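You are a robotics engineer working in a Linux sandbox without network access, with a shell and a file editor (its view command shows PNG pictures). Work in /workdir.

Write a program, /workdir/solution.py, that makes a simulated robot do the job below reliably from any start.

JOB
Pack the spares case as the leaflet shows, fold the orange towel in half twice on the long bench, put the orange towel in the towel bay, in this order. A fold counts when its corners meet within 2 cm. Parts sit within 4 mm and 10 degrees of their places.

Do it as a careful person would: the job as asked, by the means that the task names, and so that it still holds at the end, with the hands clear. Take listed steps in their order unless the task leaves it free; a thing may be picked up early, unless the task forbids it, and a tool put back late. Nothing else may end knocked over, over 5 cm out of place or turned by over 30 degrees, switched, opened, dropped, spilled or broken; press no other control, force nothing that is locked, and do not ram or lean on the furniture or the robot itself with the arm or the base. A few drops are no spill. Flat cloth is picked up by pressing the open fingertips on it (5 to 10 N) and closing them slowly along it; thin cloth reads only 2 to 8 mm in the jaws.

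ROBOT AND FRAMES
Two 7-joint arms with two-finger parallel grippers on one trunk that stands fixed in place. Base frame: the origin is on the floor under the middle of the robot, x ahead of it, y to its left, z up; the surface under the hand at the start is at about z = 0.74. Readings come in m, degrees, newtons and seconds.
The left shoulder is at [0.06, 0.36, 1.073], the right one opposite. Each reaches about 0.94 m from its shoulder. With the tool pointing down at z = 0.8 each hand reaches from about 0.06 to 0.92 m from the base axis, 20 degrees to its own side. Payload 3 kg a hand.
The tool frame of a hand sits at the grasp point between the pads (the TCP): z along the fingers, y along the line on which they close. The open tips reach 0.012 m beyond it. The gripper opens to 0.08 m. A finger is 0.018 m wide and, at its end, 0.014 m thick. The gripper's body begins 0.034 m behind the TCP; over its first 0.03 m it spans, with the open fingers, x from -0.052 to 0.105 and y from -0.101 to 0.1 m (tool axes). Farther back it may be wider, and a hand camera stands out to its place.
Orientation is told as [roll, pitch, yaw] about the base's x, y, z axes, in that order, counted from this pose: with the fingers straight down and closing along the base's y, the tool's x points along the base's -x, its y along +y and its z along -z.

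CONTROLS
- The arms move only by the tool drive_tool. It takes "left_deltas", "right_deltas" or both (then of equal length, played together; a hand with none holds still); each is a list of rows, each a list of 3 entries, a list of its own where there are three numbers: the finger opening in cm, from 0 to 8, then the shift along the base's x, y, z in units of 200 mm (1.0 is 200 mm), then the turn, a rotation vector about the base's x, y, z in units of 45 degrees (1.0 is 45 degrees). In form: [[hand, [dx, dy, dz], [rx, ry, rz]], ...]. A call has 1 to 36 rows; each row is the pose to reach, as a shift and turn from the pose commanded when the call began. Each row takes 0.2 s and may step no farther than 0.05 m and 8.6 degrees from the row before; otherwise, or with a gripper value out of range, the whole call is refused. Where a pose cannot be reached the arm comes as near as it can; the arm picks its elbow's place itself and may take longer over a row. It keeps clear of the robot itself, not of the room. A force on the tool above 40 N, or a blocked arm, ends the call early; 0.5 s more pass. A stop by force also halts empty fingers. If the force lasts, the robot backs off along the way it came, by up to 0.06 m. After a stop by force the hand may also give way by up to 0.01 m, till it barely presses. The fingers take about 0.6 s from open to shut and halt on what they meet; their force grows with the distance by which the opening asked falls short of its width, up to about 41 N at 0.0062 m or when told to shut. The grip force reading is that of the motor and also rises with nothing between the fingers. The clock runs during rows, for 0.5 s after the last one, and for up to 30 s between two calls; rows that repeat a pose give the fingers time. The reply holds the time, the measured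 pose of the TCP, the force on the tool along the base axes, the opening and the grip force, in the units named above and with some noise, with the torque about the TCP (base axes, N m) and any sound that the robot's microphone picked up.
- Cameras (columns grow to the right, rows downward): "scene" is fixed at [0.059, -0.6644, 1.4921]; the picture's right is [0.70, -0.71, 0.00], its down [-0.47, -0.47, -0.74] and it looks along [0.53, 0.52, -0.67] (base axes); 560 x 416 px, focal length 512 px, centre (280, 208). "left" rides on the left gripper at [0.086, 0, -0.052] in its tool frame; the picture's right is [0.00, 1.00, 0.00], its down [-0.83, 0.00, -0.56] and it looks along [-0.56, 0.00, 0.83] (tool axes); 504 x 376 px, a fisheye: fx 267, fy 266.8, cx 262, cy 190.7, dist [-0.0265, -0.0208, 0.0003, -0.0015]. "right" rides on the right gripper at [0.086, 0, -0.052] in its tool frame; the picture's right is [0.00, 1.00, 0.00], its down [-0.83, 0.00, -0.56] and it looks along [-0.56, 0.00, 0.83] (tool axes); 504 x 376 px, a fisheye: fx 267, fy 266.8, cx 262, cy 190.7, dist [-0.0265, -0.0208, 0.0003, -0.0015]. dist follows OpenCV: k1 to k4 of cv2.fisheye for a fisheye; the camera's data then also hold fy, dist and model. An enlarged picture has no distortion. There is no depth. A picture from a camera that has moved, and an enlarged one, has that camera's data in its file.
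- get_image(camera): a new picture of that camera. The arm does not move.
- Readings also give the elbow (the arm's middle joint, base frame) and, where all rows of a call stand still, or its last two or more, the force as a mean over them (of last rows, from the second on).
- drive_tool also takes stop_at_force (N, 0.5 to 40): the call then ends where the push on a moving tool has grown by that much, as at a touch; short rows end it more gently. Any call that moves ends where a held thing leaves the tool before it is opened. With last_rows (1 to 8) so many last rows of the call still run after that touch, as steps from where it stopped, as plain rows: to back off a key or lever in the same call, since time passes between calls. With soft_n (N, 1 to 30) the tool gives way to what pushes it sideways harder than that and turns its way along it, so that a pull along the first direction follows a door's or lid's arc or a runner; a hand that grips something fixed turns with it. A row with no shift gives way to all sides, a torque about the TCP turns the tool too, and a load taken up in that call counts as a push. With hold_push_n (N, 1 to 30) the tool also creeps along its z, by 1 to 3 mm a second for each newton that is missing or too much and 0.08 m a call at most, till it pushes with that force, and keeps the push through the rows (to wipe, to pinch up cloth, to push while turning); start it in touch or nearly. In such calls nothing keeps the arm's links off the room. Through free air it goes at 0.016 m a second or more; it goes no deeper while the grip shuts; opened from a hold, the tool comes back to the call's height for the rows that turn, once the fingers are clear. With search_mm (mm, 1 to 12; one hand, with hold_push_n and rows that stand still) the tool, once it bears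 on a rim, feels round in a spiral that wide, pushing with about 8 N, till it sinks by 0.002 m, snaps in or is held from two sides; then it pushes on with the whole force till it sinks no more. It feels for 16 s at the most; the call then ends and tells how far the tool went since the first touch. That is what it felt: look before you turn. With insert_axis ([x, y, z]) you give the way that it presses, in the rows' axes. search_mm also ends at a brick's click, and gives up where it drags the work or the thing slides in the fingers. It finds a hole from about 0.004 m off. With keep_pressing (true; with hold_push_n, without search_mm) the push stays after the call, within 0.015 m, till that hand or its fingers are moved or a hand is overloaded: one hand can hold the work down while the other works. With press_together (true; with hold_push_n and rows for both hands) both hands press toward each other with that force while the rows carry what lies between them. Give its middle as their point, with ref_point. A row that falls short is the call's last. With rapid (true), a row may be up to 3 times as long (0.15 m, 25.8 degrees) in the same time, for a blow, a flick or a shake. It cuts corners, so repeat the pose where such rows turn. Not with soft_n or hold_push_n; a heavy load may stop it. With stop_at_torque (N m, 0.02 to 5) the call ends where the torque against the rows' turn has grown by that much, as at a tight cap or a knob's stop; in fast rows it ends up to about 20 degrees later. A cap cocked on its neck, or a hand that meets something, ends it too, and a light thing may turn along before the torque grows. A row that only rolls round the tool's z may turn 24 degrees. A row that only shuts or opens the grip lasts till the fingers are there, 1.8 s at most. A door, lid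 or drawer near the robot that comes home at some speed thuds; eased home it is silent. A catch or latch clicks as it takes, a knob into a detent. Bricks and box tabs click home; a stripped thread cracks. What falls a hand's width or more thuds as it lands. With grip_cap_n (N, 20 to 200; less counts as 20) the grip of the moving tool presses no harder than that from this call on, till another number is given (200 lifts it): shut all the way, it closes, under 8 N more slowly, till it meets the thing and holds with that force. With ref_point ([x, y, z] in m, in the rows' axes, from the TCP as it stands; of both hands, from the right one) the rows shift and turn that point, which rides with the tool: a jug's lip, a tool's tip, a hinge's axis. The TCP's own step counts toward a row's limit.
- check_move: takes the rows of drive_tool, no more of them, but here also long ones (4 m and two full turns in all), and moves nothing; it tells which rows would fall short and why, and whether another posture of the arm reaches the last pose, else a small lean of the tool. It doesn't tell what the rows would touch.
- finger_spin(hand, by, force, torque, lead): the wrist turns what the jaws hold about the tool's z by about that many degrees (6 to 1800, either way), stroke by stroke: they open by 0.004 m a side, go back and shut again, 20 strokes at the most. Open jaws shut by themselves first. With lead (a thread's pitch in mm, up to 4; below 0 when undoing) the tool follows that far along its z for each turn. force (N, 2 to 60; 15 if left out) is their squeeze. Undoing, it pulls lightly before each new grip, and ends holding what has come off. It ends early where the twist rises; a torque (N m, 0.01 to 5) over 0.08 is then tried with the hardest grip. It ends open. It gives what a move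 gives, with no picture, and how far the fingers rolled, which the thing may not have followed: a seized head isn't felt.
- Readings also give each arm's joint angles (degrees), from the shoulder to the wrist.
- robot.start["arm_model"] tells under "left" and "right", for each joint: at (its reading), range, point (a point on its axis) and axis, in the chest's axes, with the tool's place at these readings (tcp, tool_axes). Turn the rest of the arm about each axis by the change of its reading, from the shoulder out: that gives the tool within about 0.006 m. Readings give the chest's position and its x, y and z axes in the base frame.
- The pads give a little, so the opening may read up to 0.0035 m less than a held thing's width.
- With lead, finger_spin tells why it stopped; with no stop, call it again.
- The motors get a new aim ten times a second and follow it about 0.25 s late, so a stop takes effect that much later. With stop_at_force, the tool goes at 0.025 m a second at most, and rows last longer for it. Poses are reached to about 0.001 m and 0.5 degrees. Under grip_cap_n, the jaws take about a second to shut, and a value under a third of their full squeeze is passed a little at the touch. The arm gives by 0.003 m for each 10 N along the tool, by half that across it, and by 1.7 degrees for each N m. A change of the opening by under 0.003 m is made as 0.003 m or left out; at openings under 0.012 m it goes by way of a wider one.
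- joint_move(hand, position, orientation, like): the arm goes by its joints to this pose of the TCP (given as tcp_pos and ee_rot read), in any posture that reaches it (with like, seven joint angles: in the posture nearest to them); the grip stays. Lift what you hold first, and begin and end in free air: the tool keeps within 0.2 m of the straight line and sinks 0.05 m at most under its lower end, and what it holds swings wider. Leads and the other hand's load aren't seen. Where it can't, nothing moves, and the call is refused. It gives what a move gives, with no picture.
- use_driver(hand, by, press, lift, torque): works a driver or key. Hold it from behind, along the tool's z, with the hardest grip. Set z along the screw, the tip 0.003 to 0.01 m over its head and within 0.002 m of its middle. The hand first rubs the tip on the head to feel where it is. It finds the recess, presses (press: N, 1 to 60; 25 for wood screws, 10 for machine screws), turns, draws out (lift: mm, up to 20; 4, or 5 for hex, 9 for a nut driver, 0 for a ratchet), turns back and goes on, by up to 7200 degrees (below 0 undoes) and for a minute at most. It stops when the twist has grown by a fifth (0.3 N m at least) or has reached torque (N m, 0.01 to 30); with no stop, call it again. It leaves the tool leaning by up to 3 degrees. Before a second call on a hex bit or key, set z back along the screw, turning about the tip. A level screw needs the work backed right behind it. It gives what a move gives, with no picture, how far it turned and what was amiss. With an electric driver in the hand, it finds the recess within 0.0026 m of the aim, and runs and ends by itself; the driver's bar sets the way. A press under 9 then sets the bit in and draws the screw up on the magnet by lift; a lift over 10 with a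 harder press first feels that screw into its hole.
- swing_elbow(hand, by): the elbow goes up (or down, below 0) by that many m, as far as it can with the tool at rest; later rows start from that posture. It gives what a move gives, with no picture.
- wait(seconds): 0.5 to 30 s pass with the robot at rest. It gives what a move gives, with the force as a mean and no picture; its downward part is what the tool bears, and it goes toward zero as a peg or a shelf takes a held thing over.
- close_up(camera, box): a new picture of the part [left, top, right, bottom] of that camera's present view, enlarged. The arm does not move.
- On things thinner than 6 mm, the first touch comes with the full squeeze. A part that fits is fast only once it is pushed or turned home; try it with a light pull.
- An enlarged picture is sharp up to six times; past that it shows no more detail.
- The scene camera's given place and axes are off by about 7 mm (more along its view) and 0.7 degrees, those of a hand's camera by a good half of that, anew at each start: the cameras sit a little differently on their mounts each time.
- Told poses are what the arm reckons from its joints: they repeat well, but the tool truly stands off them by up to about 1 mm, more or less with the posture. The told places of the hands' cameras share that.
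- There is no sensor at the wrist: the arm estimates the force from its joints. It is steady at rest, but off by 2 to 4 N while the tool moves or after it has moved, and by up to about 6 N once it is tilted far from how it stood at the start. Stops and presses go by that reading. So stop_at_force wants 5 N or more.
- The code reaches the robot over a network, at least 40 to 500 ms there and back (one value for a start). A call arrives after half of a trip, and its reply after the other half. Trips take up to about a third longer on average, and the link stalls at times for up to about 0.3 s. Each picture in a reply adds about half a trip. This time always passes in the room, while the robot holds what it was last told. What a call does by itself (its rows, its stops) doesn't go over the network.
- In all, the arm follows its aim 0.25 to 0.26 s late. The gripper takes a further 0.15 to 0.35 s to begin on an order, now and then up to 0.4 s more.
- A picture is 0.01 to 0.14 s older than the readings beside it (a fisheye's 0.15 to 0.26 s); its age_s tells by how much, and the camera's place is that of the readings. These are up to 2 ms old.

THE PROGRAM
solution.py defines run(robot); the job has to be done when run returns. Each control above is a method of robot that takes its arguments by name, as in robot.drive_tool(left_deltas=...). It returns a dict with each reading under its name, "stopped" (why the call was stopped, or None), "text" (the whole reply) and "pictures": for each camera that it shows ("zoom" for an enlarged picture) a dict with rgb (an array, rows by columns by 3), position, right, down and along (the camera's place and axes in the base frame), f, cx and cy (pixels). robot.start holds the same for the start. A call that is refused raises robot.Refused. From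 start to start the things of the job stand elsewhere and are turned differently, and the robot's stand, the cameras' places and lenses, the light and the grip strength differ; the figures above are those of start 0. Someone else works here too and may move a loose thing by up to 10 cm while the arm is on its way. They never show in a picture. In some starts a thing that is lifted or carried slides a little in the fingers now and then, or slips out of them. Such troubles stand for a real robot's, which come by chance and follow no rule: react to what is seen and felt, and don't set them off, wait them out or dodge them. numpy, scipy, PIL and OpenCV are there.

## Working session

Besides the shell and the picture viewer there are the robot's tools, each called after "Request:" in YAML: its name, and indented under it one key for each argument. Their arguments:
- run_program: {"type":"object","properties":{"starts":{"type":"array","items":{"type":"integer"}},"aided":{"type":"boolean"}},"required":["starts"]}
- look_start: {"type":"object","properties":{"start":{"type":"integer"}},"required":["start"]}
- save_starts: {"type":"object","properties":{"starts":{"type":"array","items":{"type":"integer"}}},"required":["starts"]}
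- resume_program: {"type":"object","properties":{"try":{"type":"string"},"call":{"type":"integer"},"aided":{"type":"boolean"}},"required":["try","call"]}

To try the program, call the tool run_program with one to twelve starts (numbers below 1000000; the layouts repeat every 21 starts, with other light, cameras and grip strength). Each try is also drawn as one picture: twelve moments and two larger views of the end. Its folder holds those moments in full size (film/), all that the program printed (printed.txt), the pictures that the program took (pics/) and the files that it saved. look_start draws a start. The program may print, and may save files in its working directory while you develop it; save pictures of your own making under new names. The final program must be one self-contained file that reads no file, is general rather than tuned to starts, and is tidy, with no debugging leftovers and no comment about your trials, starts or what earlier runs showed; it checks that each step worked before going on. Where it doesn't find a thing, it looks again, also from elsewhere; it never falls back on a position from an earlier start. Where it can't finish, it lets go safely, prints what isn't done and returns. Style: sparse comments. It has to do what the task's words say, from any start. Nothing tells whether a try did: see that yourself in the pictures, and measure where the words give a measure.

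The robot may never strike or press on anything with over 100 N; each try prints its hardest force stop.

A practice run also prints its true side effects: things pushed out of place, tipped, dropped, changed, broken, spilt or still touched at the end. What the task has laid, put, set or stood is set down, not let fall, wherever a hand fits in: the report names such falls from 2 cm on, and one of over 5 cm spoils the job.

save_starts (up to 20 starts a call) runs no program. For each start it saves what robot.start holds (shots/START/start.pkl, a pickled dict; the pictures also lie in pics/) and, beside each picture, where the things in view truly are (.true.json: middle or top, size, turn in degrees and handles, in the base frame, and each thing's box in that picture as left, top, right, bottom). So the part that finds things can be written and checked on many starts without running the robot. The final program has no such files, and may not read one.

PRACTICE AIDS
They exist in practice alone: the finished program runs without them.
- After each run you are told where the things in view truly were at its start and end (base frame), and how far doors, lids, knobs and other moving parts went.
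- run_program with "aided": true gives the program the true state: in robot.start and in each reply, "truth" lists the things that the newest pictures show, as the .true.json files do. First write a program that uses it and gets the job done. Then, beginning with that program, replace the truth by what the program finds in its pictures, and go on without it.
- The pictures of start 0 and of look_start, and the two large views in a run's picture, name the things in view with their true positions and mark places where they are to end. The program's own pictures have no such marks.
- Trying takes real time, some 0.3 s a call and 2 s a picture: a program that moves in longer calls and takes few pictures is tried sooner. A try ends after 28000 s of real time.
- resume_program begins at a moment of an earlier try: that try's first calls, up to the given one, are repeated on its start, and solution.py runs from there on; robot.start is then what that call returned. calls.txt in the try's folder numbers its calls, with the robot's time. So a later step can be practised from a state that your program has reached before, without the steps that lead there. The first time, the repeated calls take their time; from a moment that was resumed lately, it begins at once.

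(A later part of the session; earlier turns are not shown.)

View /workdir/tmp/a.png

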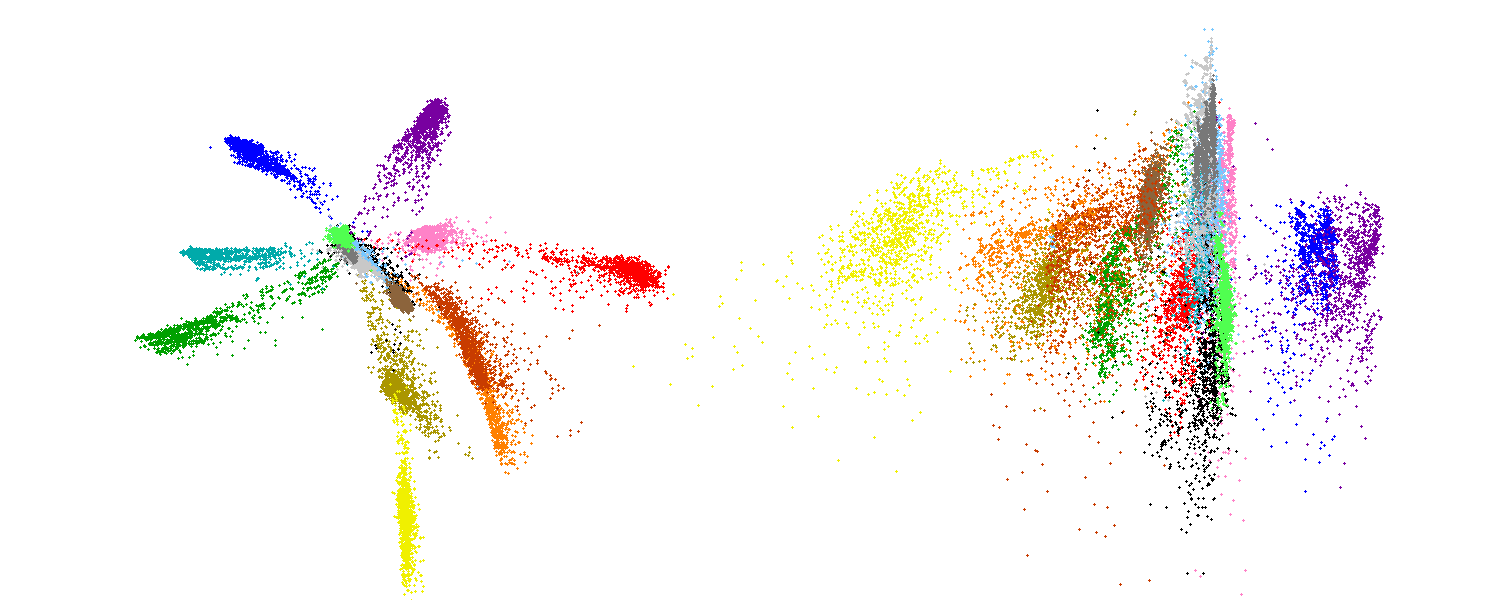

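```bash
cd /workdir && ls && wc -l src/*.py
```

```text
__pycache__
build.py
devlib.py
devtail.py
dv.py
exp_collect.py
mont.py
pics
runs
shots
sol.py
solution.py
src
start0
tmp
  312 src/00_core.py
   87 src/10_edges.py
   44 src/15_calibrate.py
  181 src/20_shapes.py
  624 total
```

```bash
cd /workdir && cat src/00_core.py src/10_edges.py
```

```text
"""Pack the spares case, fold the orange towel twice and lay it in the towel bay."""
import itertools

import cv2
import numpy as np
from scipy import ndimage
from scipy.optimize import least_squares, minimize
from scipy.spatial.transform import Rotation

BENCH = 0.74
UP = np.array([0.0, 0.0, 1.0])
DOWNWARD = np.diag([-1.0, 1.0, -1.0])
SIDE = {"left": 1, "right": -1}
OTHER = {"left": "right", "right": "left"}
LENS = np.array([0.086, 0.0, -0.052])
TIP = 0.012


class Trouble(Exception):
    """A step did not come off."""


# ---------------------------------------------------------------- geometry

def unit(v):
    v = np.asarray(v, float)
    return v / (np.linalg.norm(v, axis=-1, keepdims=True) + 1e-12)


def norm(v):
    return np.linalg.norm(v, axis=-1)


def wrap(degrees):
    return (degrees + 180.0) % 360.0 - 180.0


def turn(vector):
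    return Rotation.from_rotvec(vector).as_matrix()


def spin(degrees):
    c, s = np.cos(np.radians(degrees)), np.sin(np.radians(degrees))
    return np.array([[c, -s, 0], [s, c, 0], [0, 0, 1.0]])


def lean(degrees):
    c, s = np.cos(np.radians(degrees)), np.sin(np.radians(degrees))
    return np.array([[c, 0, s], [0, 1.0, 0], [-s, 0, c]])


def tool(yaw, pitch=0.0):
    """Tool axes; a positive pitch raises the camera's side."""
    return spin(yaw) @ lean(pitch) @ DOWNWARD


def heading(v):
    return np.degrees(np.arctan2(v[1], v[0]))


def bearing(degrees):
    return spin(degrees)[:, 0]


def at(xy, z):
    return np.array([xy[0], xy[1], z], float)


def angle(a, b):
    return np.degrees(np.arccos(np.clip(np.sum(unit(a) * unit(b), -1), -1, 1)))


def swing(a, b):
    """The rotation vector of the shortest turn from direction a to b."""
    axis = np.cross(a, b)
    if norm(axis) < 1e-9:
        axis = np.cross(a, [0.6, 0.8, 0.0])
    return unit(axis) * np.radians(angle(a, b))


def turn_between(Ra, Rb):
    return Rotation.from_matrix(Rb @ Ra.T).as_rotvec()


def yaw_and_tilt(R):
    tilt = swing(-UP, R[:, 2])
    return heading(-(turn(-tilt) @ R)[:, 0]), tilt


# ---------------------------------------------------------------- pictures

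class View:
    """A picture with the place of its camera."""

    def __init__(self, data, mount=np.zeros(6)):
        self.data = data
        self.rgb = np.ascontiguousarray(data["rgb"])
        self.shape = self.rgb.shape[:2]
        self.focal = np.array([data["f"], data.get("fy", data["f"])], float)
        self.centre = np.array([data["cx"], data["cy"]], float) - 0.5
        self.dist = data["dist"] if data.get("model") == "fisheye" else None
        u, _, vt = np.linalg.svd(np.array([data["right"], data["down"], data["along"]], float).T)
        self.told = np.array(data["position"], float), u @ vt
        self.hidden = np.zeros(self.shape, bool)
        self.maps = {}
        self.remount(mount)

    def remount(self, mount):
        position, axes = self.told
        self.eye = position + axes @ mount[:3]
        self.axes = axes @ turn(mount[3:])

    def project(self, points):
        c = (np.asarray(points) - self.eye) @ self.axes
        if self.dist is None:
            return self.centre + self.focal * c[..., :2] / np.maximum(c[..., 2:], 1e-3)
        r = np.hypot(c[..., 0], c[..., 1]) + 1e-12
        t = np.minimum(np.arctan2(r, c[..., 2]), 1.4)
        bent = t * (1 + sum(k * t ** (2 * i + 2) for i, k in enumerate(self.dist)))
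        return self.centre + self.focal * c[..., :2] * (bent / r)[..., None]

    def inside(self, pixels, border=0):
        return ((pixels >= border) & (pixels <= np.array(self.shape[::-1]) - 1 - border)).all(-1)

    def sample(self, image, pixels):
        flat = np.float32(pixels).reshape(-1, pixels.shape[-2], 2)
        got = cv2.remap(image, flat, None, cv2.INTER_LINEAR)
        return got.reshape(pixels.shape[:-1] + image.shape[2:])

    def colour(self):
        if "colour" not in self.maps:
            self.maps["colour"] = cv2.GaussianBlur(np.float32(self.rgb), (0, 0), 0.8) / 255
        return self.maps["colour"]

    def cover(self, *hulls):
        """The pixels within the convex hulls of sets of points."""
        mask = np.zeros(self.shape, np.uint8)
        for points in hulls:
            if ((points - self.eye) @ self.axes[:, 2]).min() > 0.005:
                cv2.fillConvexPoly(mask, cv2.convexHull(np.int32(self.project(points).clip(-9e3, 9e3))), 1)
        return mask > 0

    def sees(self, pixels, border=2):
        return self.inside(pixels, border) & (self.sample(self.hidden.view(np.uint8), pixels) == 0)


# ---------------------------------------------------------------- the arms

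def box_corners(low, high):
    return np.array(list(itertools.product(*zip(low, high))))


def hand_boxes(opening):
    """The gripper as boxes (low corner, high corner) in the tool frame; the four of the fingers come first."""
    g = opening / 2
    return np.array([
        [[-0.009, g, -0.012], [0.009, g + 0.0155, TIP]],
        [[-0.009, -g - 0.0155, -0.012], [0.009, -g, TIP]],
        [[-0.011, g + 0.004, -0.036], [0.011, g + 0.027, -0.010]],
        [[-0.011, -g - 0.027, -0.036], [0.011, -g - 0.004, -0.010]],
        [[-0.021, -0.103, -0.070], [0.021, 0.103, -0.034]],
        [[-0.032, -0.105, -0.130], [0.032, 0.105, -0.065]],
        [[-0.052, -0.018, -0.086], [-0.020, 0.018, -0.044]],
        [[0.076, -0.016, -0.087], [0.101, 0.016, -0.054]],
        [[0.076, -0.016, -0.087], [0.113, 0.016, -0.068]],
        [[0.020, -0.008, -0.102], [0.085, 0.008, -0.070]],
        [[-0.050, -0.050, -0.290], [0.050, 0.050, -0.110]],
        [[-0.066, -0.090, -0.160], [0.066, 0.090, -0.115]],
    ])


def hide_hand(view):
    p, R = view.tool
    g = view.opening / 2
    pad = box_corners([-0.0095, g - 0.0007, -0.007], [0.0095, g + 0.0157, TIP])
    link = np.r_[box_corners([-0.01, g + 0.007, -0.007], [0.01, g + 0.017, -0.005]),
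                 box_corners([-0.012, g + 0.017, -0.026], [0.012, g + 0.028, -0.021])]
    root = box_corners([-0.012, g + 0.011, -0.04], [0.012, g + 0.028, -0.021])
    body = [box_corners([-0.025, y, -0.06], [0.024, y + 0.03, -0.033]) for y in np.arange(-0.105, 0.1, 0.03)]
    pieces = [piece * [1, side, 1] for piece in (pad, link, root) for side in (1, -1)] + body
    view.hidden = view.cover(*[piece @ R.T + p for piece in pieces])


def posture(hand, p, R):
    """Wrist, elbow and joints 5 to 7 of an arm with its elbow up, for stacks of tool poses."""
    shoulder = np.array([0.06, 0.36 * SIDE[hand], 1.073])
    upper, fore = 0.3266, 0.3928
    z = R[..., 2]
    flange = p - 0.207 * z
    out = unit((flange - shoulder) * [1, 1, 0])
    offset = unit(np.cross(z, np.cross(out, UP)))
    for _ in range(8):
        wrist = flange - 0.088 * offset
        span = norm(wrist - shoulder)
        line = unit(wrist - shoulder)
        across = unit(np.cross(UP, line))
        over = np.cross(line, across)
        s = np.clip(span, 0.1, upper + fore - 1e-3)
        a = np.arccos((upper ** 2 + s ** 2 - fore ** 2) / (2 * upper * s))[..., None]
        b = np.arccos((fore ** 2 + s ** 2 - upper ** 2) / (2 * fore * s))[..., None] + 0.2116
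        forearm = np.cos(b) * line - np.sin(b) * over
        offset = unit(offset + unit(forearm - np.sum(forearm * z, -1, keepdims=True) * z))
    elbow = shoulder + upper * (np.cos(a) * line + np.sin(a) * over)
    hinge = np.cross(offset, z)
    q7 = np.degrees(np.arctan2(np.sum(offset * R[..., 1], -1), -np.sum(offset * R[..., 0], -1)))
    return wrist, elbow, span, angle(hinge, across), angle(forearm, z), wrap(SIDE[hand] * -q7 + 45) - 45


def strain(hand, p, R):
    """How awkward tool poses are for an arm: 0 is easy, 1 and more is out of reach."""
    _, _, span, q5, q6, q7 = posture(hand, p, R)
    return np.max([(span - 0.62) / 0.09, (0.36 - span) / 0.09, (q5 - 45) / 55, (40 - q6) / 25, (q6 - 115) / 40,
                   (np.abs(q7 + 45) - 115) / 42, 0 * span], axis=0)


class Rig:
    """The robot's controls in terms of poses in the base frame."""

    def __init__(self, robot):
        self.robot = robot
        self.now = robot.start
        self.asked = {hand: 0.08 for hand in SIDE}
        self.mount = {hand: np.zeros(6) for hand in SIDE}
        self.lens = {}
        for hand in SIDE:
            data = robot.start["pictures"][hand]
            p, R = self.pose(hand)
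            local = {key: R.T @ data[key] for key in ("right", "down", "along")}
            self.lens[hand] = View({**data, **local, "position": R.T @ (data["position"] - p)})

    def pose(self, hand):
        R = Rotation.from_euler("xyz", self.now[hand + "_ee_rot"], degrees=True).as_matrix() @ DOWNWARD
        return np.array(self.now[hand + "_tcp_pos"], float), R

    def opening(self, hand):
        return self.now[hand + "_opening"]

    def wait(self, seconds):
        self.now = self.robot.wait(seconds=seconds)

    def route(self, hand, stops, start=None):
        """Poses from the present one through the stops, as a function of 0 to 1 for each leg, with their lengths."""
        legs = []
        p0, R0 = start or self.pose(hand)
        for p1, R1 in stops:
            (yaw0, tilt0), (yaw1, tilt1) = yaw_and_tilt(R0), yaw_and_tilt(R1)
            ways = []
            for sweep in wrap(yaw1 - yaw0) + np.array([0, -360, 360]):
                def leg(t, p0=p0, p1=p1, yaw0=yaw0, sweep=sweep, tilt0=tilt0, tilt1=tilt1):
                    t = np.asarray(t)[:, None]
                    R = turn(tilt0 + t * (tilt1 - tilt0)) @ turn(np.radians(yaw0 + t * sweep) * UP) @ DOWNWARD
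                    return p0 + t * (p1 - p0), R
                turning = abs(sweep) + np.degrees(norm(tilt1 - tilt0))
                jump = np.abs(np.diff(posture(hand, *leg(np.linspace(0, 1, 25)))[5])).max()
                ways.append((turning + 1000 * (jump > 180 and turning > 30), leg, turning))
            _, leg, turning = min(ways, key=lambda way: way[0])
            legs.append((leg, max(norm(p1 - p0) / 0.048, turning / 8.2)))
            p0, R0 = p1, R1
        return legs

    def drive(self, rows, **options):
        """Play rows of (position, axes, opening) for one or both hands; returns why they were stopped, if they were."""
        count = len(next(iter(rows.values())))
        for first in range(0, count, 36):
            deltas = {}
            for hand, poses in rows.items():
                p0, R0 = poses[first - 1][:2] if first else self.pose(hand)
                deltas[hand + "_deltas"] = [
                    [float(np.clip(g * 100, 0, 8)), ((p - p0) / 0.2).tolist(),
                     (np.degrees(turn_between(R0, R)) / 45).tolist()] for p, R, g in poses[first:first + 36]]
                self.asked[hand] = poses[first:first + 36][-1][2]
            self.now = self.robot.drive_tool(**deltas, **options)
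            if self.now["stopped"]:
                return self.now["stopped"]
        return None

    def move_both(self, stops, grip=None, pace=1.0, rest=0, **options):
        """Move hands through as many stops each, in step."""
        routes = {hand: self.route(hand, stops[hand]) for hand in stops}
        rows = {hand: [] for hand in stops}
        for legs in zip(*routes.values()):
            count = int(max(length for _, length in legs) / pace) + 1
            for hand, (leg, _) in zip(stops, legs):
                g = self.asked[hand] if grip is None else grip
                rows[hand] += [(p, R, g) for p, R in zip(*leg(np.arange(1, count + 1) / count))]
        return self.drive({hand: poses + poses[-1:] * rest for hand, poses in rows.items()}, **options)

    def move(self, hand, *stops, **options):
        return self.move_both({hand: stops}, **options)

    def set_grip(self, hands, openings, **options):
        return self.drive({hand: [(*self.pose(hand), g) for g in openings] for hand in hands}, **options)

    def miss(self, hand, p, R):
        """How far the hand is from a pose, in m, with a degree counted as a millimetre."""
        p0, R0 = self.pose(hand)
        return max(norm(p - p0), np.degrees(norm(turn_between(R0, R))) / 1000)

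    def look(self, hand, centre=None, radius=None):
        """A picture from a hand's camera: the whole of it, or enlarged about a point."""
        p, R = self.pose(hand)
        if centre is None:
            data = self.robot.get_image(camera=hand)["pictures"][hand]
        else:
            lens = self.lens[hand]
            local = R.T @ (centre - p)
            half = int(np.clip(lens.focal[0] * np.arctan(radius / norm(local - lens.eye)), 42, 150))
            u, v = np.clip(lens.project(local), half, np.array(lens.shape[::-1]) - half).astype(int).tolist()
            data = self.robot.close_up(camera=hand, box=[u - half, v - half, u + half, v + half])["pictures"]["zoom"]
        view = View(data, self.mount[hand])
        view.hand, view.tool, view.opening = hand, (p, R), self.opening(hand)
        return view
# ---------------------------------------------------------------- fitting outlines to edges

def find_edges(view, image, pixels, normals, reach, signed):
    """For outline points: how far along its normal the nearest strong edge lies (px), and how clear it is (0 to 1)."""
    step = max(reach / 8, 0.7)
    offsets = np.arange(-9, 10) * step
    sideways = normals[:, ::-1] * [1, -1]
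    spots = pixels[:, None] + offsets[:, None] * normals[:, None]
    profile = sum(view.sample(image, spots + k * step * sideways[:, None]) for k in (-1, 0, 1)) / 3
    change = profile[:, 2:] - profile[:, :-2]
    if signed:
        strength = np.maximum(change, 0)
    else:
        strength = norm(change) / (0.12 + 0.5 * (profile[:, 2:] + profile[:, :-2]).mean(-1))
    strength = strength * view.sees(spots)[:, 1:-1]
    rank = strength ** 0.7 * np.exp(-0.5 * (offsets[1:-1] / (7 * step)) ** 2)
    peak = (strength[:, 1:-1] >= strength[:, :-2]) & (strength[:, 1:-1] >= strength[:, 2:])
    best = (rank[:, 1:-1] * peak).argmax(1) + 1
    rows = np.arange(len(best))
    before, top, after = (strength[rows, best + k] for k in (-1, 0, 1))
    shift = np.clip(0.5 * (before - after) / np.minimum(before - 2 * top + after, -1e-6), -0.5, 0.5)
    clear = np.clip((top - 0.02) / (0.06 if signed else 0.16), 0, 1) * peak[rows, best - 1]
    return offsets[best + 1] + shift * step, clear


def snap(x, views, outline, project, reaches, prior, feature=None):
    """Refine parameters until a model's outline lies on the pictures' edges.

    outline(x, view) gives model points and their tangents, project(x, view, points) their pixels, and prior(x)
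    residuals in standard deviations. Reaches are in m. Also returns, per view, the share of the outline
    that found its edge and the number of points in sight.
    """
    x = np.array(x, float)
    support = []
    for reach in reaches:
        matches = []
        for view in views:
            points, tangents, distance = outline(x, view)
            pixels = project(x, view, points)
            seen = view.sees(pixels, 4) if len(pixels) else np.zeros(0, bool)
            if seen.sum() < 4:
                continue
            points, pixels = points[seen], pixels[seen]
            normals = unit(project(x, view, points + 1e-4 * tangents[seen]) - pixels)[:, ::-1] * [1, -1]
            scale = view.focal[0] / distance
            image = feature(view) if feature else view.colour()
            gap, clear = find_edges(view, image, pixels, normals, reach * scale, feature is not None)
            matches.append((view, points, normals, np.sum(pixels * normals, 1) + gap, clear,
                            max(reach * scale / 3, 1.0), max(0.0007 * scale, 1.3)))
        if not matches:
            return x, []

        def residuals(x):
            return np.concatenate([(np.sum(project(x, view, points) * normals, 1) - goal) / soft
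                                   for view, points, normals, goal, _, soft, _ in matches])

        clear = np.concatenate([match[4] for match in matches])
        for _ in range(3):
            r, p = residuals(x), prior(x)
            steps = np.eye(len(x)) * 1e-5
            J = np.array([residuals(x + e) - r for e in steps]).T / 1e-5
            P = np.array([prior(x + e) - p for e in steps]).T / 1e-5
            w = 0.3 * clear / (1 + r ** 2) ** 1.5
            x -= np.linalg.solve(J.T @ (J * w[:, None]) + P.T @ P + 1e-3 * np.eye(len(x)), J.T @ (w * r) + P.T @ p)
        support = [(np.mean(clear * (np.abs(np.sum(project(x, view, points) * normals, 1) - goal) < near)), len(goal))
                   for view, points, normals, goal, clear, _, near in matches]
    return x, support


def mean_support(support):
    return sum(share * count for share, count in support) / max(sum(count for _, count in support), 1)


def rounded_box(half_x, half_y, radius, spacing):
    """Points and tangents, anticlockwise, round a rectangle with rounded corners."""
    points, tangents = [], []
    for k, corner in enumerate(np.array([[1, 1], [-1, 1], [-1, -1], [1, -1]]) * [half_x - radius, half_y - radius]):
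        count = max(int(1.57 * radius / spacing), 2)
        t = (k + (np.arange(count) + 0.5) / count) * np.pi / 2
        points += list(corner + radius * np.c_[np.cos(t), np.sin(t)])
        tangents += list(np.c_[-np.sin(t), np.cos(t)])
        out, along = bearing(90 * k + 90)[:2], bearing(90 * k + 180)[:2]
        length = 2 * ((half_y if k % 2 else half_x) - radius)
        count = int(length / spacing)
        points += [corner + radius * out + along * length * (i + 0.5) / count for i in range(count)]
        tangents += [along] * count
    return np.pad(points, ((0, 0), (0, 1))), np.pad(tangents, ((0, 0), (0, 1)))
```

```bash
cd /workdir && cat src/15_calibrate.py src/20_shapes.py build.py devtail.py dv.py exp_collect.py
```

```text
# ---------------------------------------------------------------- calibrating the hand cameras on the fingers

# Straight edges of a finger as its camera sees them: two ends each, in mm, y outward from the pad's face.
FINGER_EDGES = np.array([
    [[7.35, 2.0, 10.4], [7.4, 13.0, 10.45]],
    [[-8.7, 2.0, -5.7], [-8.75, 9.0, -5.8]],
    [[8.35, 9.4, -4.5], [8.3, 9.4, 7.0]],
    [[8.55, 14.45, -4.5], [8.55, 14.35, 7.0]],
    [[-7.35, 8.05, -5.8], [7.65, 8.25, -5.75]],
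    [[8.9, 16.5, -7.5], [10.0, 24.55, -21.3]],
    [[-9.3, 10.55, -7.75], [-10.3, 19.45, -22.5]],
]) / 1000


def finger_outline(view):
    p, R = view.tool
    t = np.linspace(0, 1, 10)[:, None]
    start, run = FINGER_EDGES[:, :1], np.diff(FINGER_EDGES, axis=1)
    points = (start + t * run).reshape(-1, 3) + [0, view.opening / 2, 0]
    tangents = np.repeat(unit(run[:, 0]), len(t), axis=0)
    return np.r_[points, points * [1, -1, 1]] @ R.T + p, np.r_[tangents, tangents * [1, -1, 1]] @ R.T


def fit_mount(views):
    """The error of a camera's told place and axes, and how well the fingers bear it out."""
    shifts = np.array(list(itertools.product(np.arange(-0.012, 0.0121, 0.0012), repeat=3)))
    score = np.zeros(len(shifts))
    for view in views:
        view.remount(np.zeros(6))
        points, tangents = (a[::3] for a in finger_outline(view))
        normals = unit(view.project(points + 1e-4 * tangents) - view.project(points))[:, ::-1] * [1, -1]
        soft = cv2.GaussianBlur(view.colour(), (0, 0), 2.0)
        pixels = view.project(points - (shifts @ view.axes.T)[:, None])
        a, b = view.sample(soft, pixels + 3 * normals), view.sample(soft, pixels - 3 * normals)
        score += np.minimum(norm(a - b) / (0.12 + 0.5 * (a + b).mean(-1)), 0.6).mean(1)

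    def project(x, view, points):
        view.remount(x)
        return view.project(points)

    mount, support = snap(np.r_[shifts[score.argmax()], 0, 0, 0], views,
                          lambda x, view: (*finger_outline(view), 0.105), project,
                          [0.002, 0.0015, 0.001, 0.0007], lambda x: np.r_[x[:3] / 0.004, x[3:] / 0.004])
    return mount, mean_support(support)
# ---------------------------------------------------------------- the parts

class Shape:
    """A part turned from a profile of (height, radius, stretch along x, material up to the next row), in mm."""

    def __init__(self, name, pocket, key, profile):
        self.name = name
        self.pocket = np.array(pocket) / 1000
        self.key = key
        self.materials = [row[3] for row in profile[:-1]]
        self.z, self.r, self.stretch = np.array([row[:3] for row in profile], float).T / 1000
        self.height = self.z.max()
        self.z -= self.height / 2
        self.radius = (self.r + self.stretch).max()
        self.round = not self.stretch.any()
        self.rings = np.array([self.ring(i, np.radians(np.arange(7.5, 360, 15))) for i in range(len(self.z))])
        self.levels = np.linspace(-self.height / 2, self.height / 2, 140)
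        rising = self.z + 1e-9 * np.arange(len(self.z))
        self.widths = [np.interp(self.levels.clip(rising[0] + 1e-5, rising[-1] - 1e-5), rising, w)
                       for w in (self.r, self.stretch)]
        self.skin = np.concatenate([self.level_ring(z) for z in np.linspace(-0.5, 0.5, int(self.height / 0.006) + 2)
                                    * self.height] + [self.rings[self.r.argmax(), ::2], [[0, 0, self.height / 2]]])

    def ring(self, i, t):
        c = np.cos(t)
        return np.c_[np.sign(c) * self.stretch[i] + self.r[i] * c, self.r[i] * np.sin(t), np.full(len(t), self.z[i])]

    def width_at(self, z):
        return [np.interp(z, self.levels, w) for w in self.widths]

    def level_ring(self, z):
        r, stretch = self.width_at(z)
        t = np.radians(np.arange(15, 360, 30))
        return np.c_[np.sign(np.cos(t)) * stretch + r * np.cos(t), r * np.sin(t), np.full(len(t), z)]

    def holds(self, points, margin=0.0):
        r, stretch = self.width_at(points[..., 2])
        off = np.hypot(np.maximum(np.abs(points[..., 0]) - stretch, 0), points[..., 1])
        return (np.abs(points[..., 2]) < self.height / 2 + margin) & (off < r + margin)

    def facing(self, i, t, eye):
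        """Positive where the band above row i faces the eye."""
        dz, dr, ds = (w[i + 1] - w[i] for w in (self.z, self.r, self.stretch))
        normals = np.c_[np.cos(t) * dz, np.sin(t) * dz, -dr - np.abs(np.cos(t)) * ds]
        return np.sum(unit(normals) * unit(eye - self.ring(i, t)), 1)

    def outline(self, eye):
        """Points and tangents of the edges that show from an eye, all in the part's own frame."""
        points, tangents = [], []
        fine = np.radians(np.arange(1.0, 362, 2))
        for i, material in enumerate(self.materials):
            if material == "lug":
                break
            length = self.z[i + 1] - self.z[i]
            if length > 0.002:
                front = self.facing(i, fine, eye) > 0
                t = fine[:-1][front[1:] != front[:-1]] + np.radians(1)
                count = int(length / 0.0015)
                for a, b in zip(self.ring(i, t), self.ring(i + 1, t)):
                    points.append(a + (b - a) * (np.arange(count)[:, None] + 0.5) / count)
                    tangents.append(np.tile(unit(b - a), (count, 1)))
        for i in range(1, len(self.materials)):
            below, above = self.materials[i - 1:i + 1]
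            if below == "lug":
                break
            count = int(np.pi * self.r[i] / 0.003) * 4
            t = (np.arange(count) + 0.5) * 2 * np.pi / count
            ring, along = self.ring(i, t), np.c_[-np.sin(t), np.cos(t), 0 * t]
            if self.stretch[i]:
                side = np.tile(np.linspace(-0.9, 0.9, 10) * self.stretch[i], 2)
                t = np.r_[t, np.repeat([np.pi / 2, -np.pi / 2], 10)]
                ring = np.r_[ring, np.c_[side, self.r[i] * np.sin(t[count:]), np.full(20, self.z[i])]]
                along = np.r_[along, np.tile([1.0, 0, 0], (20, 1))]
            lower, upper = self.facing(i - 1, t, eye) > 0, self.facing(i, t, eye) > 0
            shown = (lower != upper) | (lower & (below != above) & (above != "lug"))
            points.append(ring[shown])
            tangents.append(along[shown])
        points, tangents = np.concatenate(points), np.concatenate(tangents)
        ray = points[:, None] + unit(eye - points)[:, None] * np.arange(0.001, 0.06, 0.0015)[:, None]
        free = ~self.holds(ray, -0.0003).any(1)
        return points[free], tangents[free]

    def paint(self, canvas, rings, eye_level, values):
        """Fill the bands' values into a picture, far ones first, given the rings' pixels."""
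        rings = np.int32(np.clip(rings, -2000, 2000) * 16)
        middle = (self.z[1:] + self.z[:-1]) / 2
        widening = np.diff(self.r) > 0
        order = np.where(middle < eye_level, 1, -1) * np.arange(len(middle)) * 1e-6 - np.abs(middle - eye_level)
        for i in np.argsort(order):
            flat = self.z[i] == self.z[i + 1]
            if self.materials[i] != "lug" and not (flat and widening[i] == (middle[i] < eye_level)):
                cv2.fillConvexPoly(canvas, cv2.convexHull(rings[i:i + 2].reshape(-1, 2)), values[i], shift=4)


def turned(*rows):
    return [(z, r, 0, material) for z, r, material in rows]


# The leaflet's steps 2 to 4, with each part's pocket in the case's frame (x, y, half width; mm).
STEPS = [[
    Shape("line spool", (60, -41, 22.2), "blue", turned(
        (0, 0, "hole"), (0, 9, "blue"), (0, 20.5, "blue"), (3, 20.5, "blue"), (3, 17.5, "white"), (23, 17.5, "blue"),
        (23, 20.5, "blue"), (26, 20.5, "blue"), (26, 9, "hole"), (26, 0, None))),
    Shape("seal pot", (0, -41, 17), "orange", turned(
        (0, 0, "white"), (0, 15, "white"), (30.5, 15, "orange"), (30.5, 15.5, "orange"), (40, 15.5, "orange"),
        (40, 0, None))),
    Shape("grease pot", (-62, -41, 21), "green", turned(
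        (0, 0, "white"), (0, 19, "white"), (22.5, 19, "green"), (22.5, 19.5, "green"), (32, 19.5, "green"),
        (32, 0, None))),
], [
    Shape("mouthpiece", (-58, -97, 9.5), "pink", [
        (0, 0, 6.5, "hole"), (0, 5, 6.5, "pink"), (0, 7.5, 6.5, "pink"), (20, 7.5, 6.5, "pink"),
        (28, 11.5, 13, "pink"), (30, 11.5, 13, "lug"), (30, 3, 18, "lug"), (39, 3, 18, "lug"), (39, 0, 18, None)]),
    Shape("marker beacon", (62, -97, 12.5), "red", turned(
        (0, 0, "black"), (0, 11, "black"), (38, 11, "steel"), (44, 11, "steel"), (44, 10, "red"), (54, 9.5, "red"),
        (61, 5.5, "red"), (62, 0, None))),
    Shape("defog bottle", (6, -97, 15.3), "teal", turned(
        (0, 0, "teal"), (0, 12, "teal"), (1.5, 13.5, "teal"), (48, 13.5, "teal"), (55, 7, "white"), (55, 8, "white"),
        (69, 8, "white"), (69, 0, None))),
], [
    Shape("valve insert", (25, -145, 12.6), "brass", turned(
        (0, 0, "hole"), (0, 5, "brass"), (0, 11, "brass"), (24, 11, "brass"), (24, 8.8, "black"), (24, 6.3, "brass"),
        (24, 4.2, "hole"), (24, 0, None))),
    Shape("valve stopper", (-25, -145, 12.6), "black", turned(
        (0, 0, "black"), (0, 10.5, "black"), (15, 10.5, "black"), (15, 14.3, "black"), (30, 14.3, "black"),
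        (30, 0, None))),
    Shape("inflator nipple", (68, -145, 9.2), "steel", turned(
        (0, 0, "steel"), (0, 5, "steel"), (9, 5, "steel"), (9, 7.7, "steel"), (28, 7.7, "steel"), (28, 4.4, "steel"),
        (43, 4.4, "steel"), (43, 0, None))),
    Shape("torch battery", (-68, -145, 10.5), "purple", turned(
        (0, 0, "hole"), (0, 6, "purple"), (0, 9, "purple"), (64.5, 9, "purple"), (64.5, 5.5, "hole"),
        (64.5, 0, None))),
]]
SHAPES = [shape for step in STEPS for shape in step]


class Part:
    """A shape at a pose: its middle and its axes."""

    def __init__(self, shape, centre, axes):
        self.shape, self.centre, self.axes = shape, np.array(centre, float), axes
        self.axis = axes[:, 2]
        self.support = 0.0

    def world(self, points):
        return points @ self.axes.T + self.centre

    def local(self, points):
        return (points - self.centre) @ self.axes

    def skin(self):
        return self.world(self.shape.skin)

    def bottom(self):
        return self.world(self.shape.rings)[..., 2].min()

    def tilt(self):
        return angle(self.axis, UP)

    def moved(self, x):
        return Part(self.shape, self.centre + x[:3], turn(x[3:6]) @ self.axes)

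    def carried(self, source, target):
        """The part after the frame that holds it has gone from one pose to another."""
        change = target[1] @ source[1].T
        return Part(self.shape, target[0] + change @ (self.centre - source[0]), change @ self.axes)


def snap_part(part, views, reaches, prior=None):
    """Fit a part to the edges in views; prior(part) gives further residuals."""
    def outline(x, view):
        return *part.shape.outline(part.moved(x).local(view.eye)), norm(view.eye - part.centre)

    def held_back(x):
        return np.r_[x[:3] / 0.02, x[3:] / 0.5, prior(part.moved(x)) if prior else []]

    x, support = snap(np.zeros(6), views, outline, lambda x, view, points: view.project(part.moved(x).world(points)),
                      reaches, held_back)
    found = part.moved(x)
    found.support = mean_support(support)
    return found
import sys,glob
def build(tail=None,out='/workdir/solution.py'):
    s='\n\n'.join(open(f).read().strip('\n')+'\n' for f in sorted(glob.glob('/workdir/src/*.py')))
    open('/workdir/sol.py','w').write(s)
    if tail: s+='\n\n'+open('/workdir/devtail.py').read()+'\n\n'+open(tail).read()
    open(out,'w').write(s)
if __name__=='__main__':
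    if len(sys.argv)>1 and sys.argv[1]=='lib': build(None,'/dev/null')
    else: build(sys.argv[1] if len(sys.argv)>1 else None)
import pickle, time, sys
class Spy:
    """dev: logs calls, keeps truth, pickles views"""
    def __init__(s,r):
        s.r=r; s.start=r.start; s.Refused=r.Refused; s.T={}; s.n=0; s.upd(r.start)
    def upd(s,r):
        for t in r.get('truth') or []: s.T[t['name']]=t
        return r
    def __getattr__(s,name):
        def f(**kw):
            r=s.upd(getattr(s.r,name)(**kw)); s.n+=1
            if name=='drive_tool':
                o={k:v for k,v in kw.items() if 'deltas' not in k}
                print(s.n,r['time_s'],[(h[0],len(kw[h+'_deltas']),r[h+'_tcp_pos'],r[h+'_ee_rot'],r[h+'_wrist_force'],r[h+'_opening'],r[h+'_grip_force'],r[h+'_joint angles']) for h in SIDE if h+'_deltas' in kw],o,r['stopped'] or '',[l for l in r['text'].split('\n') if 'sound' in l or 'short' in l or 'heard' in l] or '',file=CALLS,flush=True)
            return r
        return f
CALLS=open('drive.txt','w'); LOG=open('log.txt','w'); VIEWS=open('views.pkl','wb'); SPY=[None]; T0=time.time()
def log(*a):
    with np.printoptions(precision=4,suppress=True,linewidth=200): print('[%d]'%SPY[0].n,*a,file=LOG,flush=True)
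def spy(robot):
    SPY[0]=Spy(robot); return SPY[0]
_look=Rig.look
def _look2(self,hand,centre=None,radius=None,*a,**k):
    v=_look(self,hand,centre,radius,*a,**k); d=dict(v.data); d['rgb']=cv2.imencode('.jpg',v.rgb,[1,97,cv2.IMWRITE_JPEG_SAMPLING_FACTOR,cv2.IMWRITE_JPEG_SAMPLING_FACTOR_444])[1]
    v.n=SPY[0].n
    pickle.dump(dict(n=v.n,data=d,hand=hand,tool=v.tool,opening=v.opening,mount=self.mount[hand].copy(),centre=centre,radius=radius,truth=dict(SPY[0].T),by=sys._getframe(1).f_code.co_name),VIEWS); VIEWS.flush()
    return v
Rig.look=_look2
import pickle, glob, cv2, numpy as np
from mont import mont
import sol
def views(run):
    run=glob.glob('/workdir/runs/'+run+'*')[0] if not run.startswith('/') else run
    out=[]; f=open(run+'/views.pkl','rb')
    while True:
        try: r=pickle.load(f)
        except EOFError: break
        d=r['data']; d['rgb']=cv2.imdecode(d['rgb'],1); v=sol.View(d,r['mount'])
        v.hand,v.tool,v.opening,v.n,v.truth,v.by,v.aim,v.radius=r['hand'],r['tool'],r['opening'],r['n'],r['truth'],r['by'],r['centre'],r['radius']
        out.append(v)
    return out
def bgr(v): return np.ascontiguousarray(v.rgb[:,:,::-1])
def shape_of(name): return [s for s in sol.SHAPES if name.endswith(s.name)][0]
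def overlay(part,v,size=200,half=None,draw=True):
    d=sol.norm(v.eye-part.centre); half=half or max(part.shape.height/2,part.shape.radius)*1.25+.004; h=v.focal[0]*half/d
    u=v.project(part.centre); k=size/2/h
    im=cv2.warpAffine(bgr(v),np.array([[k,0,size/2-k*u[0]],[0,k,size/2-k*u[1]]]),(size,size),flags=cv2.INTER_CUBIC)
    if draw:
      P,_=part.shape.outline(part.local(v.eye))
      for q in (v.project(part.world(P))-u)*k+size/2: cv2.circle(im,(int(q[0]*16),int(q[1]*16)),10,(0,255,0) if part.shape.key!='green' else (0,0,255),-1,cv2.LINE_AA,4)
    return im
def calibrated(s,run='010'):
    V=views(f'/workdir/runs/{run}_start{s}')
    for h,ks in (('left',(2,4,6)),('right',(3,5,7))):
        m,_=sol.fit_mount([V[k] for k in ks])
        for v in V:
            if v.hand==h: v.remount(m); sol.hide_hand(v); v.mount=m
    return V
def run(robot):
    robot=spy(robot); rig=Rig(robot)
    rig.move_both({'left':[(np.array([.45,.22,1.13]),tool(0,22))],'right':[(np.array([.5,-.35,1.13]),tool(0,22))]},rest=2)
    for h in SIDE: rig.look(h)
    for g in (.08,.045,.01):
        rig.set_grip(SIDE,[g]*4)
        for h in SIDE:
            p,R=rig.pose(h); rig.look(h,p-R[:,2]*.008,g/2+.028)
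    rig.set_grip(SIDE,[.08]*2)
    T=robot.T; b=T['spares board']; B=at(b['centre'],.76); ya=wrap(b['yaw']+90); e=bearing(ya); n=bearing(ya+90)
    c=T['yellow spares case']; C=at(c['centre'],.76)
    def cam(eye,R): return (eye-R@LENS,R)
    L=[cam(B-.2*e+.38*UP,tool(ya,3)),cam(B+.15*n+.36*UP,tool(ya-90,3)),cam(B-.13*n+.36*UP,tool(ya+80,6))]
    az=heading(C-[.06,-.36,0])
    Rr=[cam(C-.2*bearing(az+a)+.3*UP,tool(az+a,-5)) for a in (0,-80,80)]
    Rr[0]=cam(C-.2*bearing(az)+.36*UP,tool(az,0))
    for k in range(3):
        rig.move_both({'left':[L[k]],'right':[Rr[k]]},rest=2) if k<2 else (rig.move('right',Rr[k],rest=2))
        rig.look('right',C,.2)
        if k==2:
            rig.move('right',cam(C-.12*bearing(az)+.2*UP,tool(az,0)),rest=2)
            rig.look('right',C-.09*bearing(c['yaw']+90),.12)
            rig.move('left',L[k],rest=2)
        for s in (-1,1): rig.look('left',B+s*.12*e,.18)
    rig.move('left',(np.array([.4,.4,1.1]),tool(0)))
    t=T['orange towel']; P=at(t['centre'],.76)
    rig.move('right',cam(P-.13*e+.4*UP,tool(ya,5)),rest=2)
    rig.look('right',P,.2); rig.look('right')
    l=T.get('spares leaflet')
    if l: rig.look('right',np.array(l['centre']),.2)
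    log(time.time()-T0)
```

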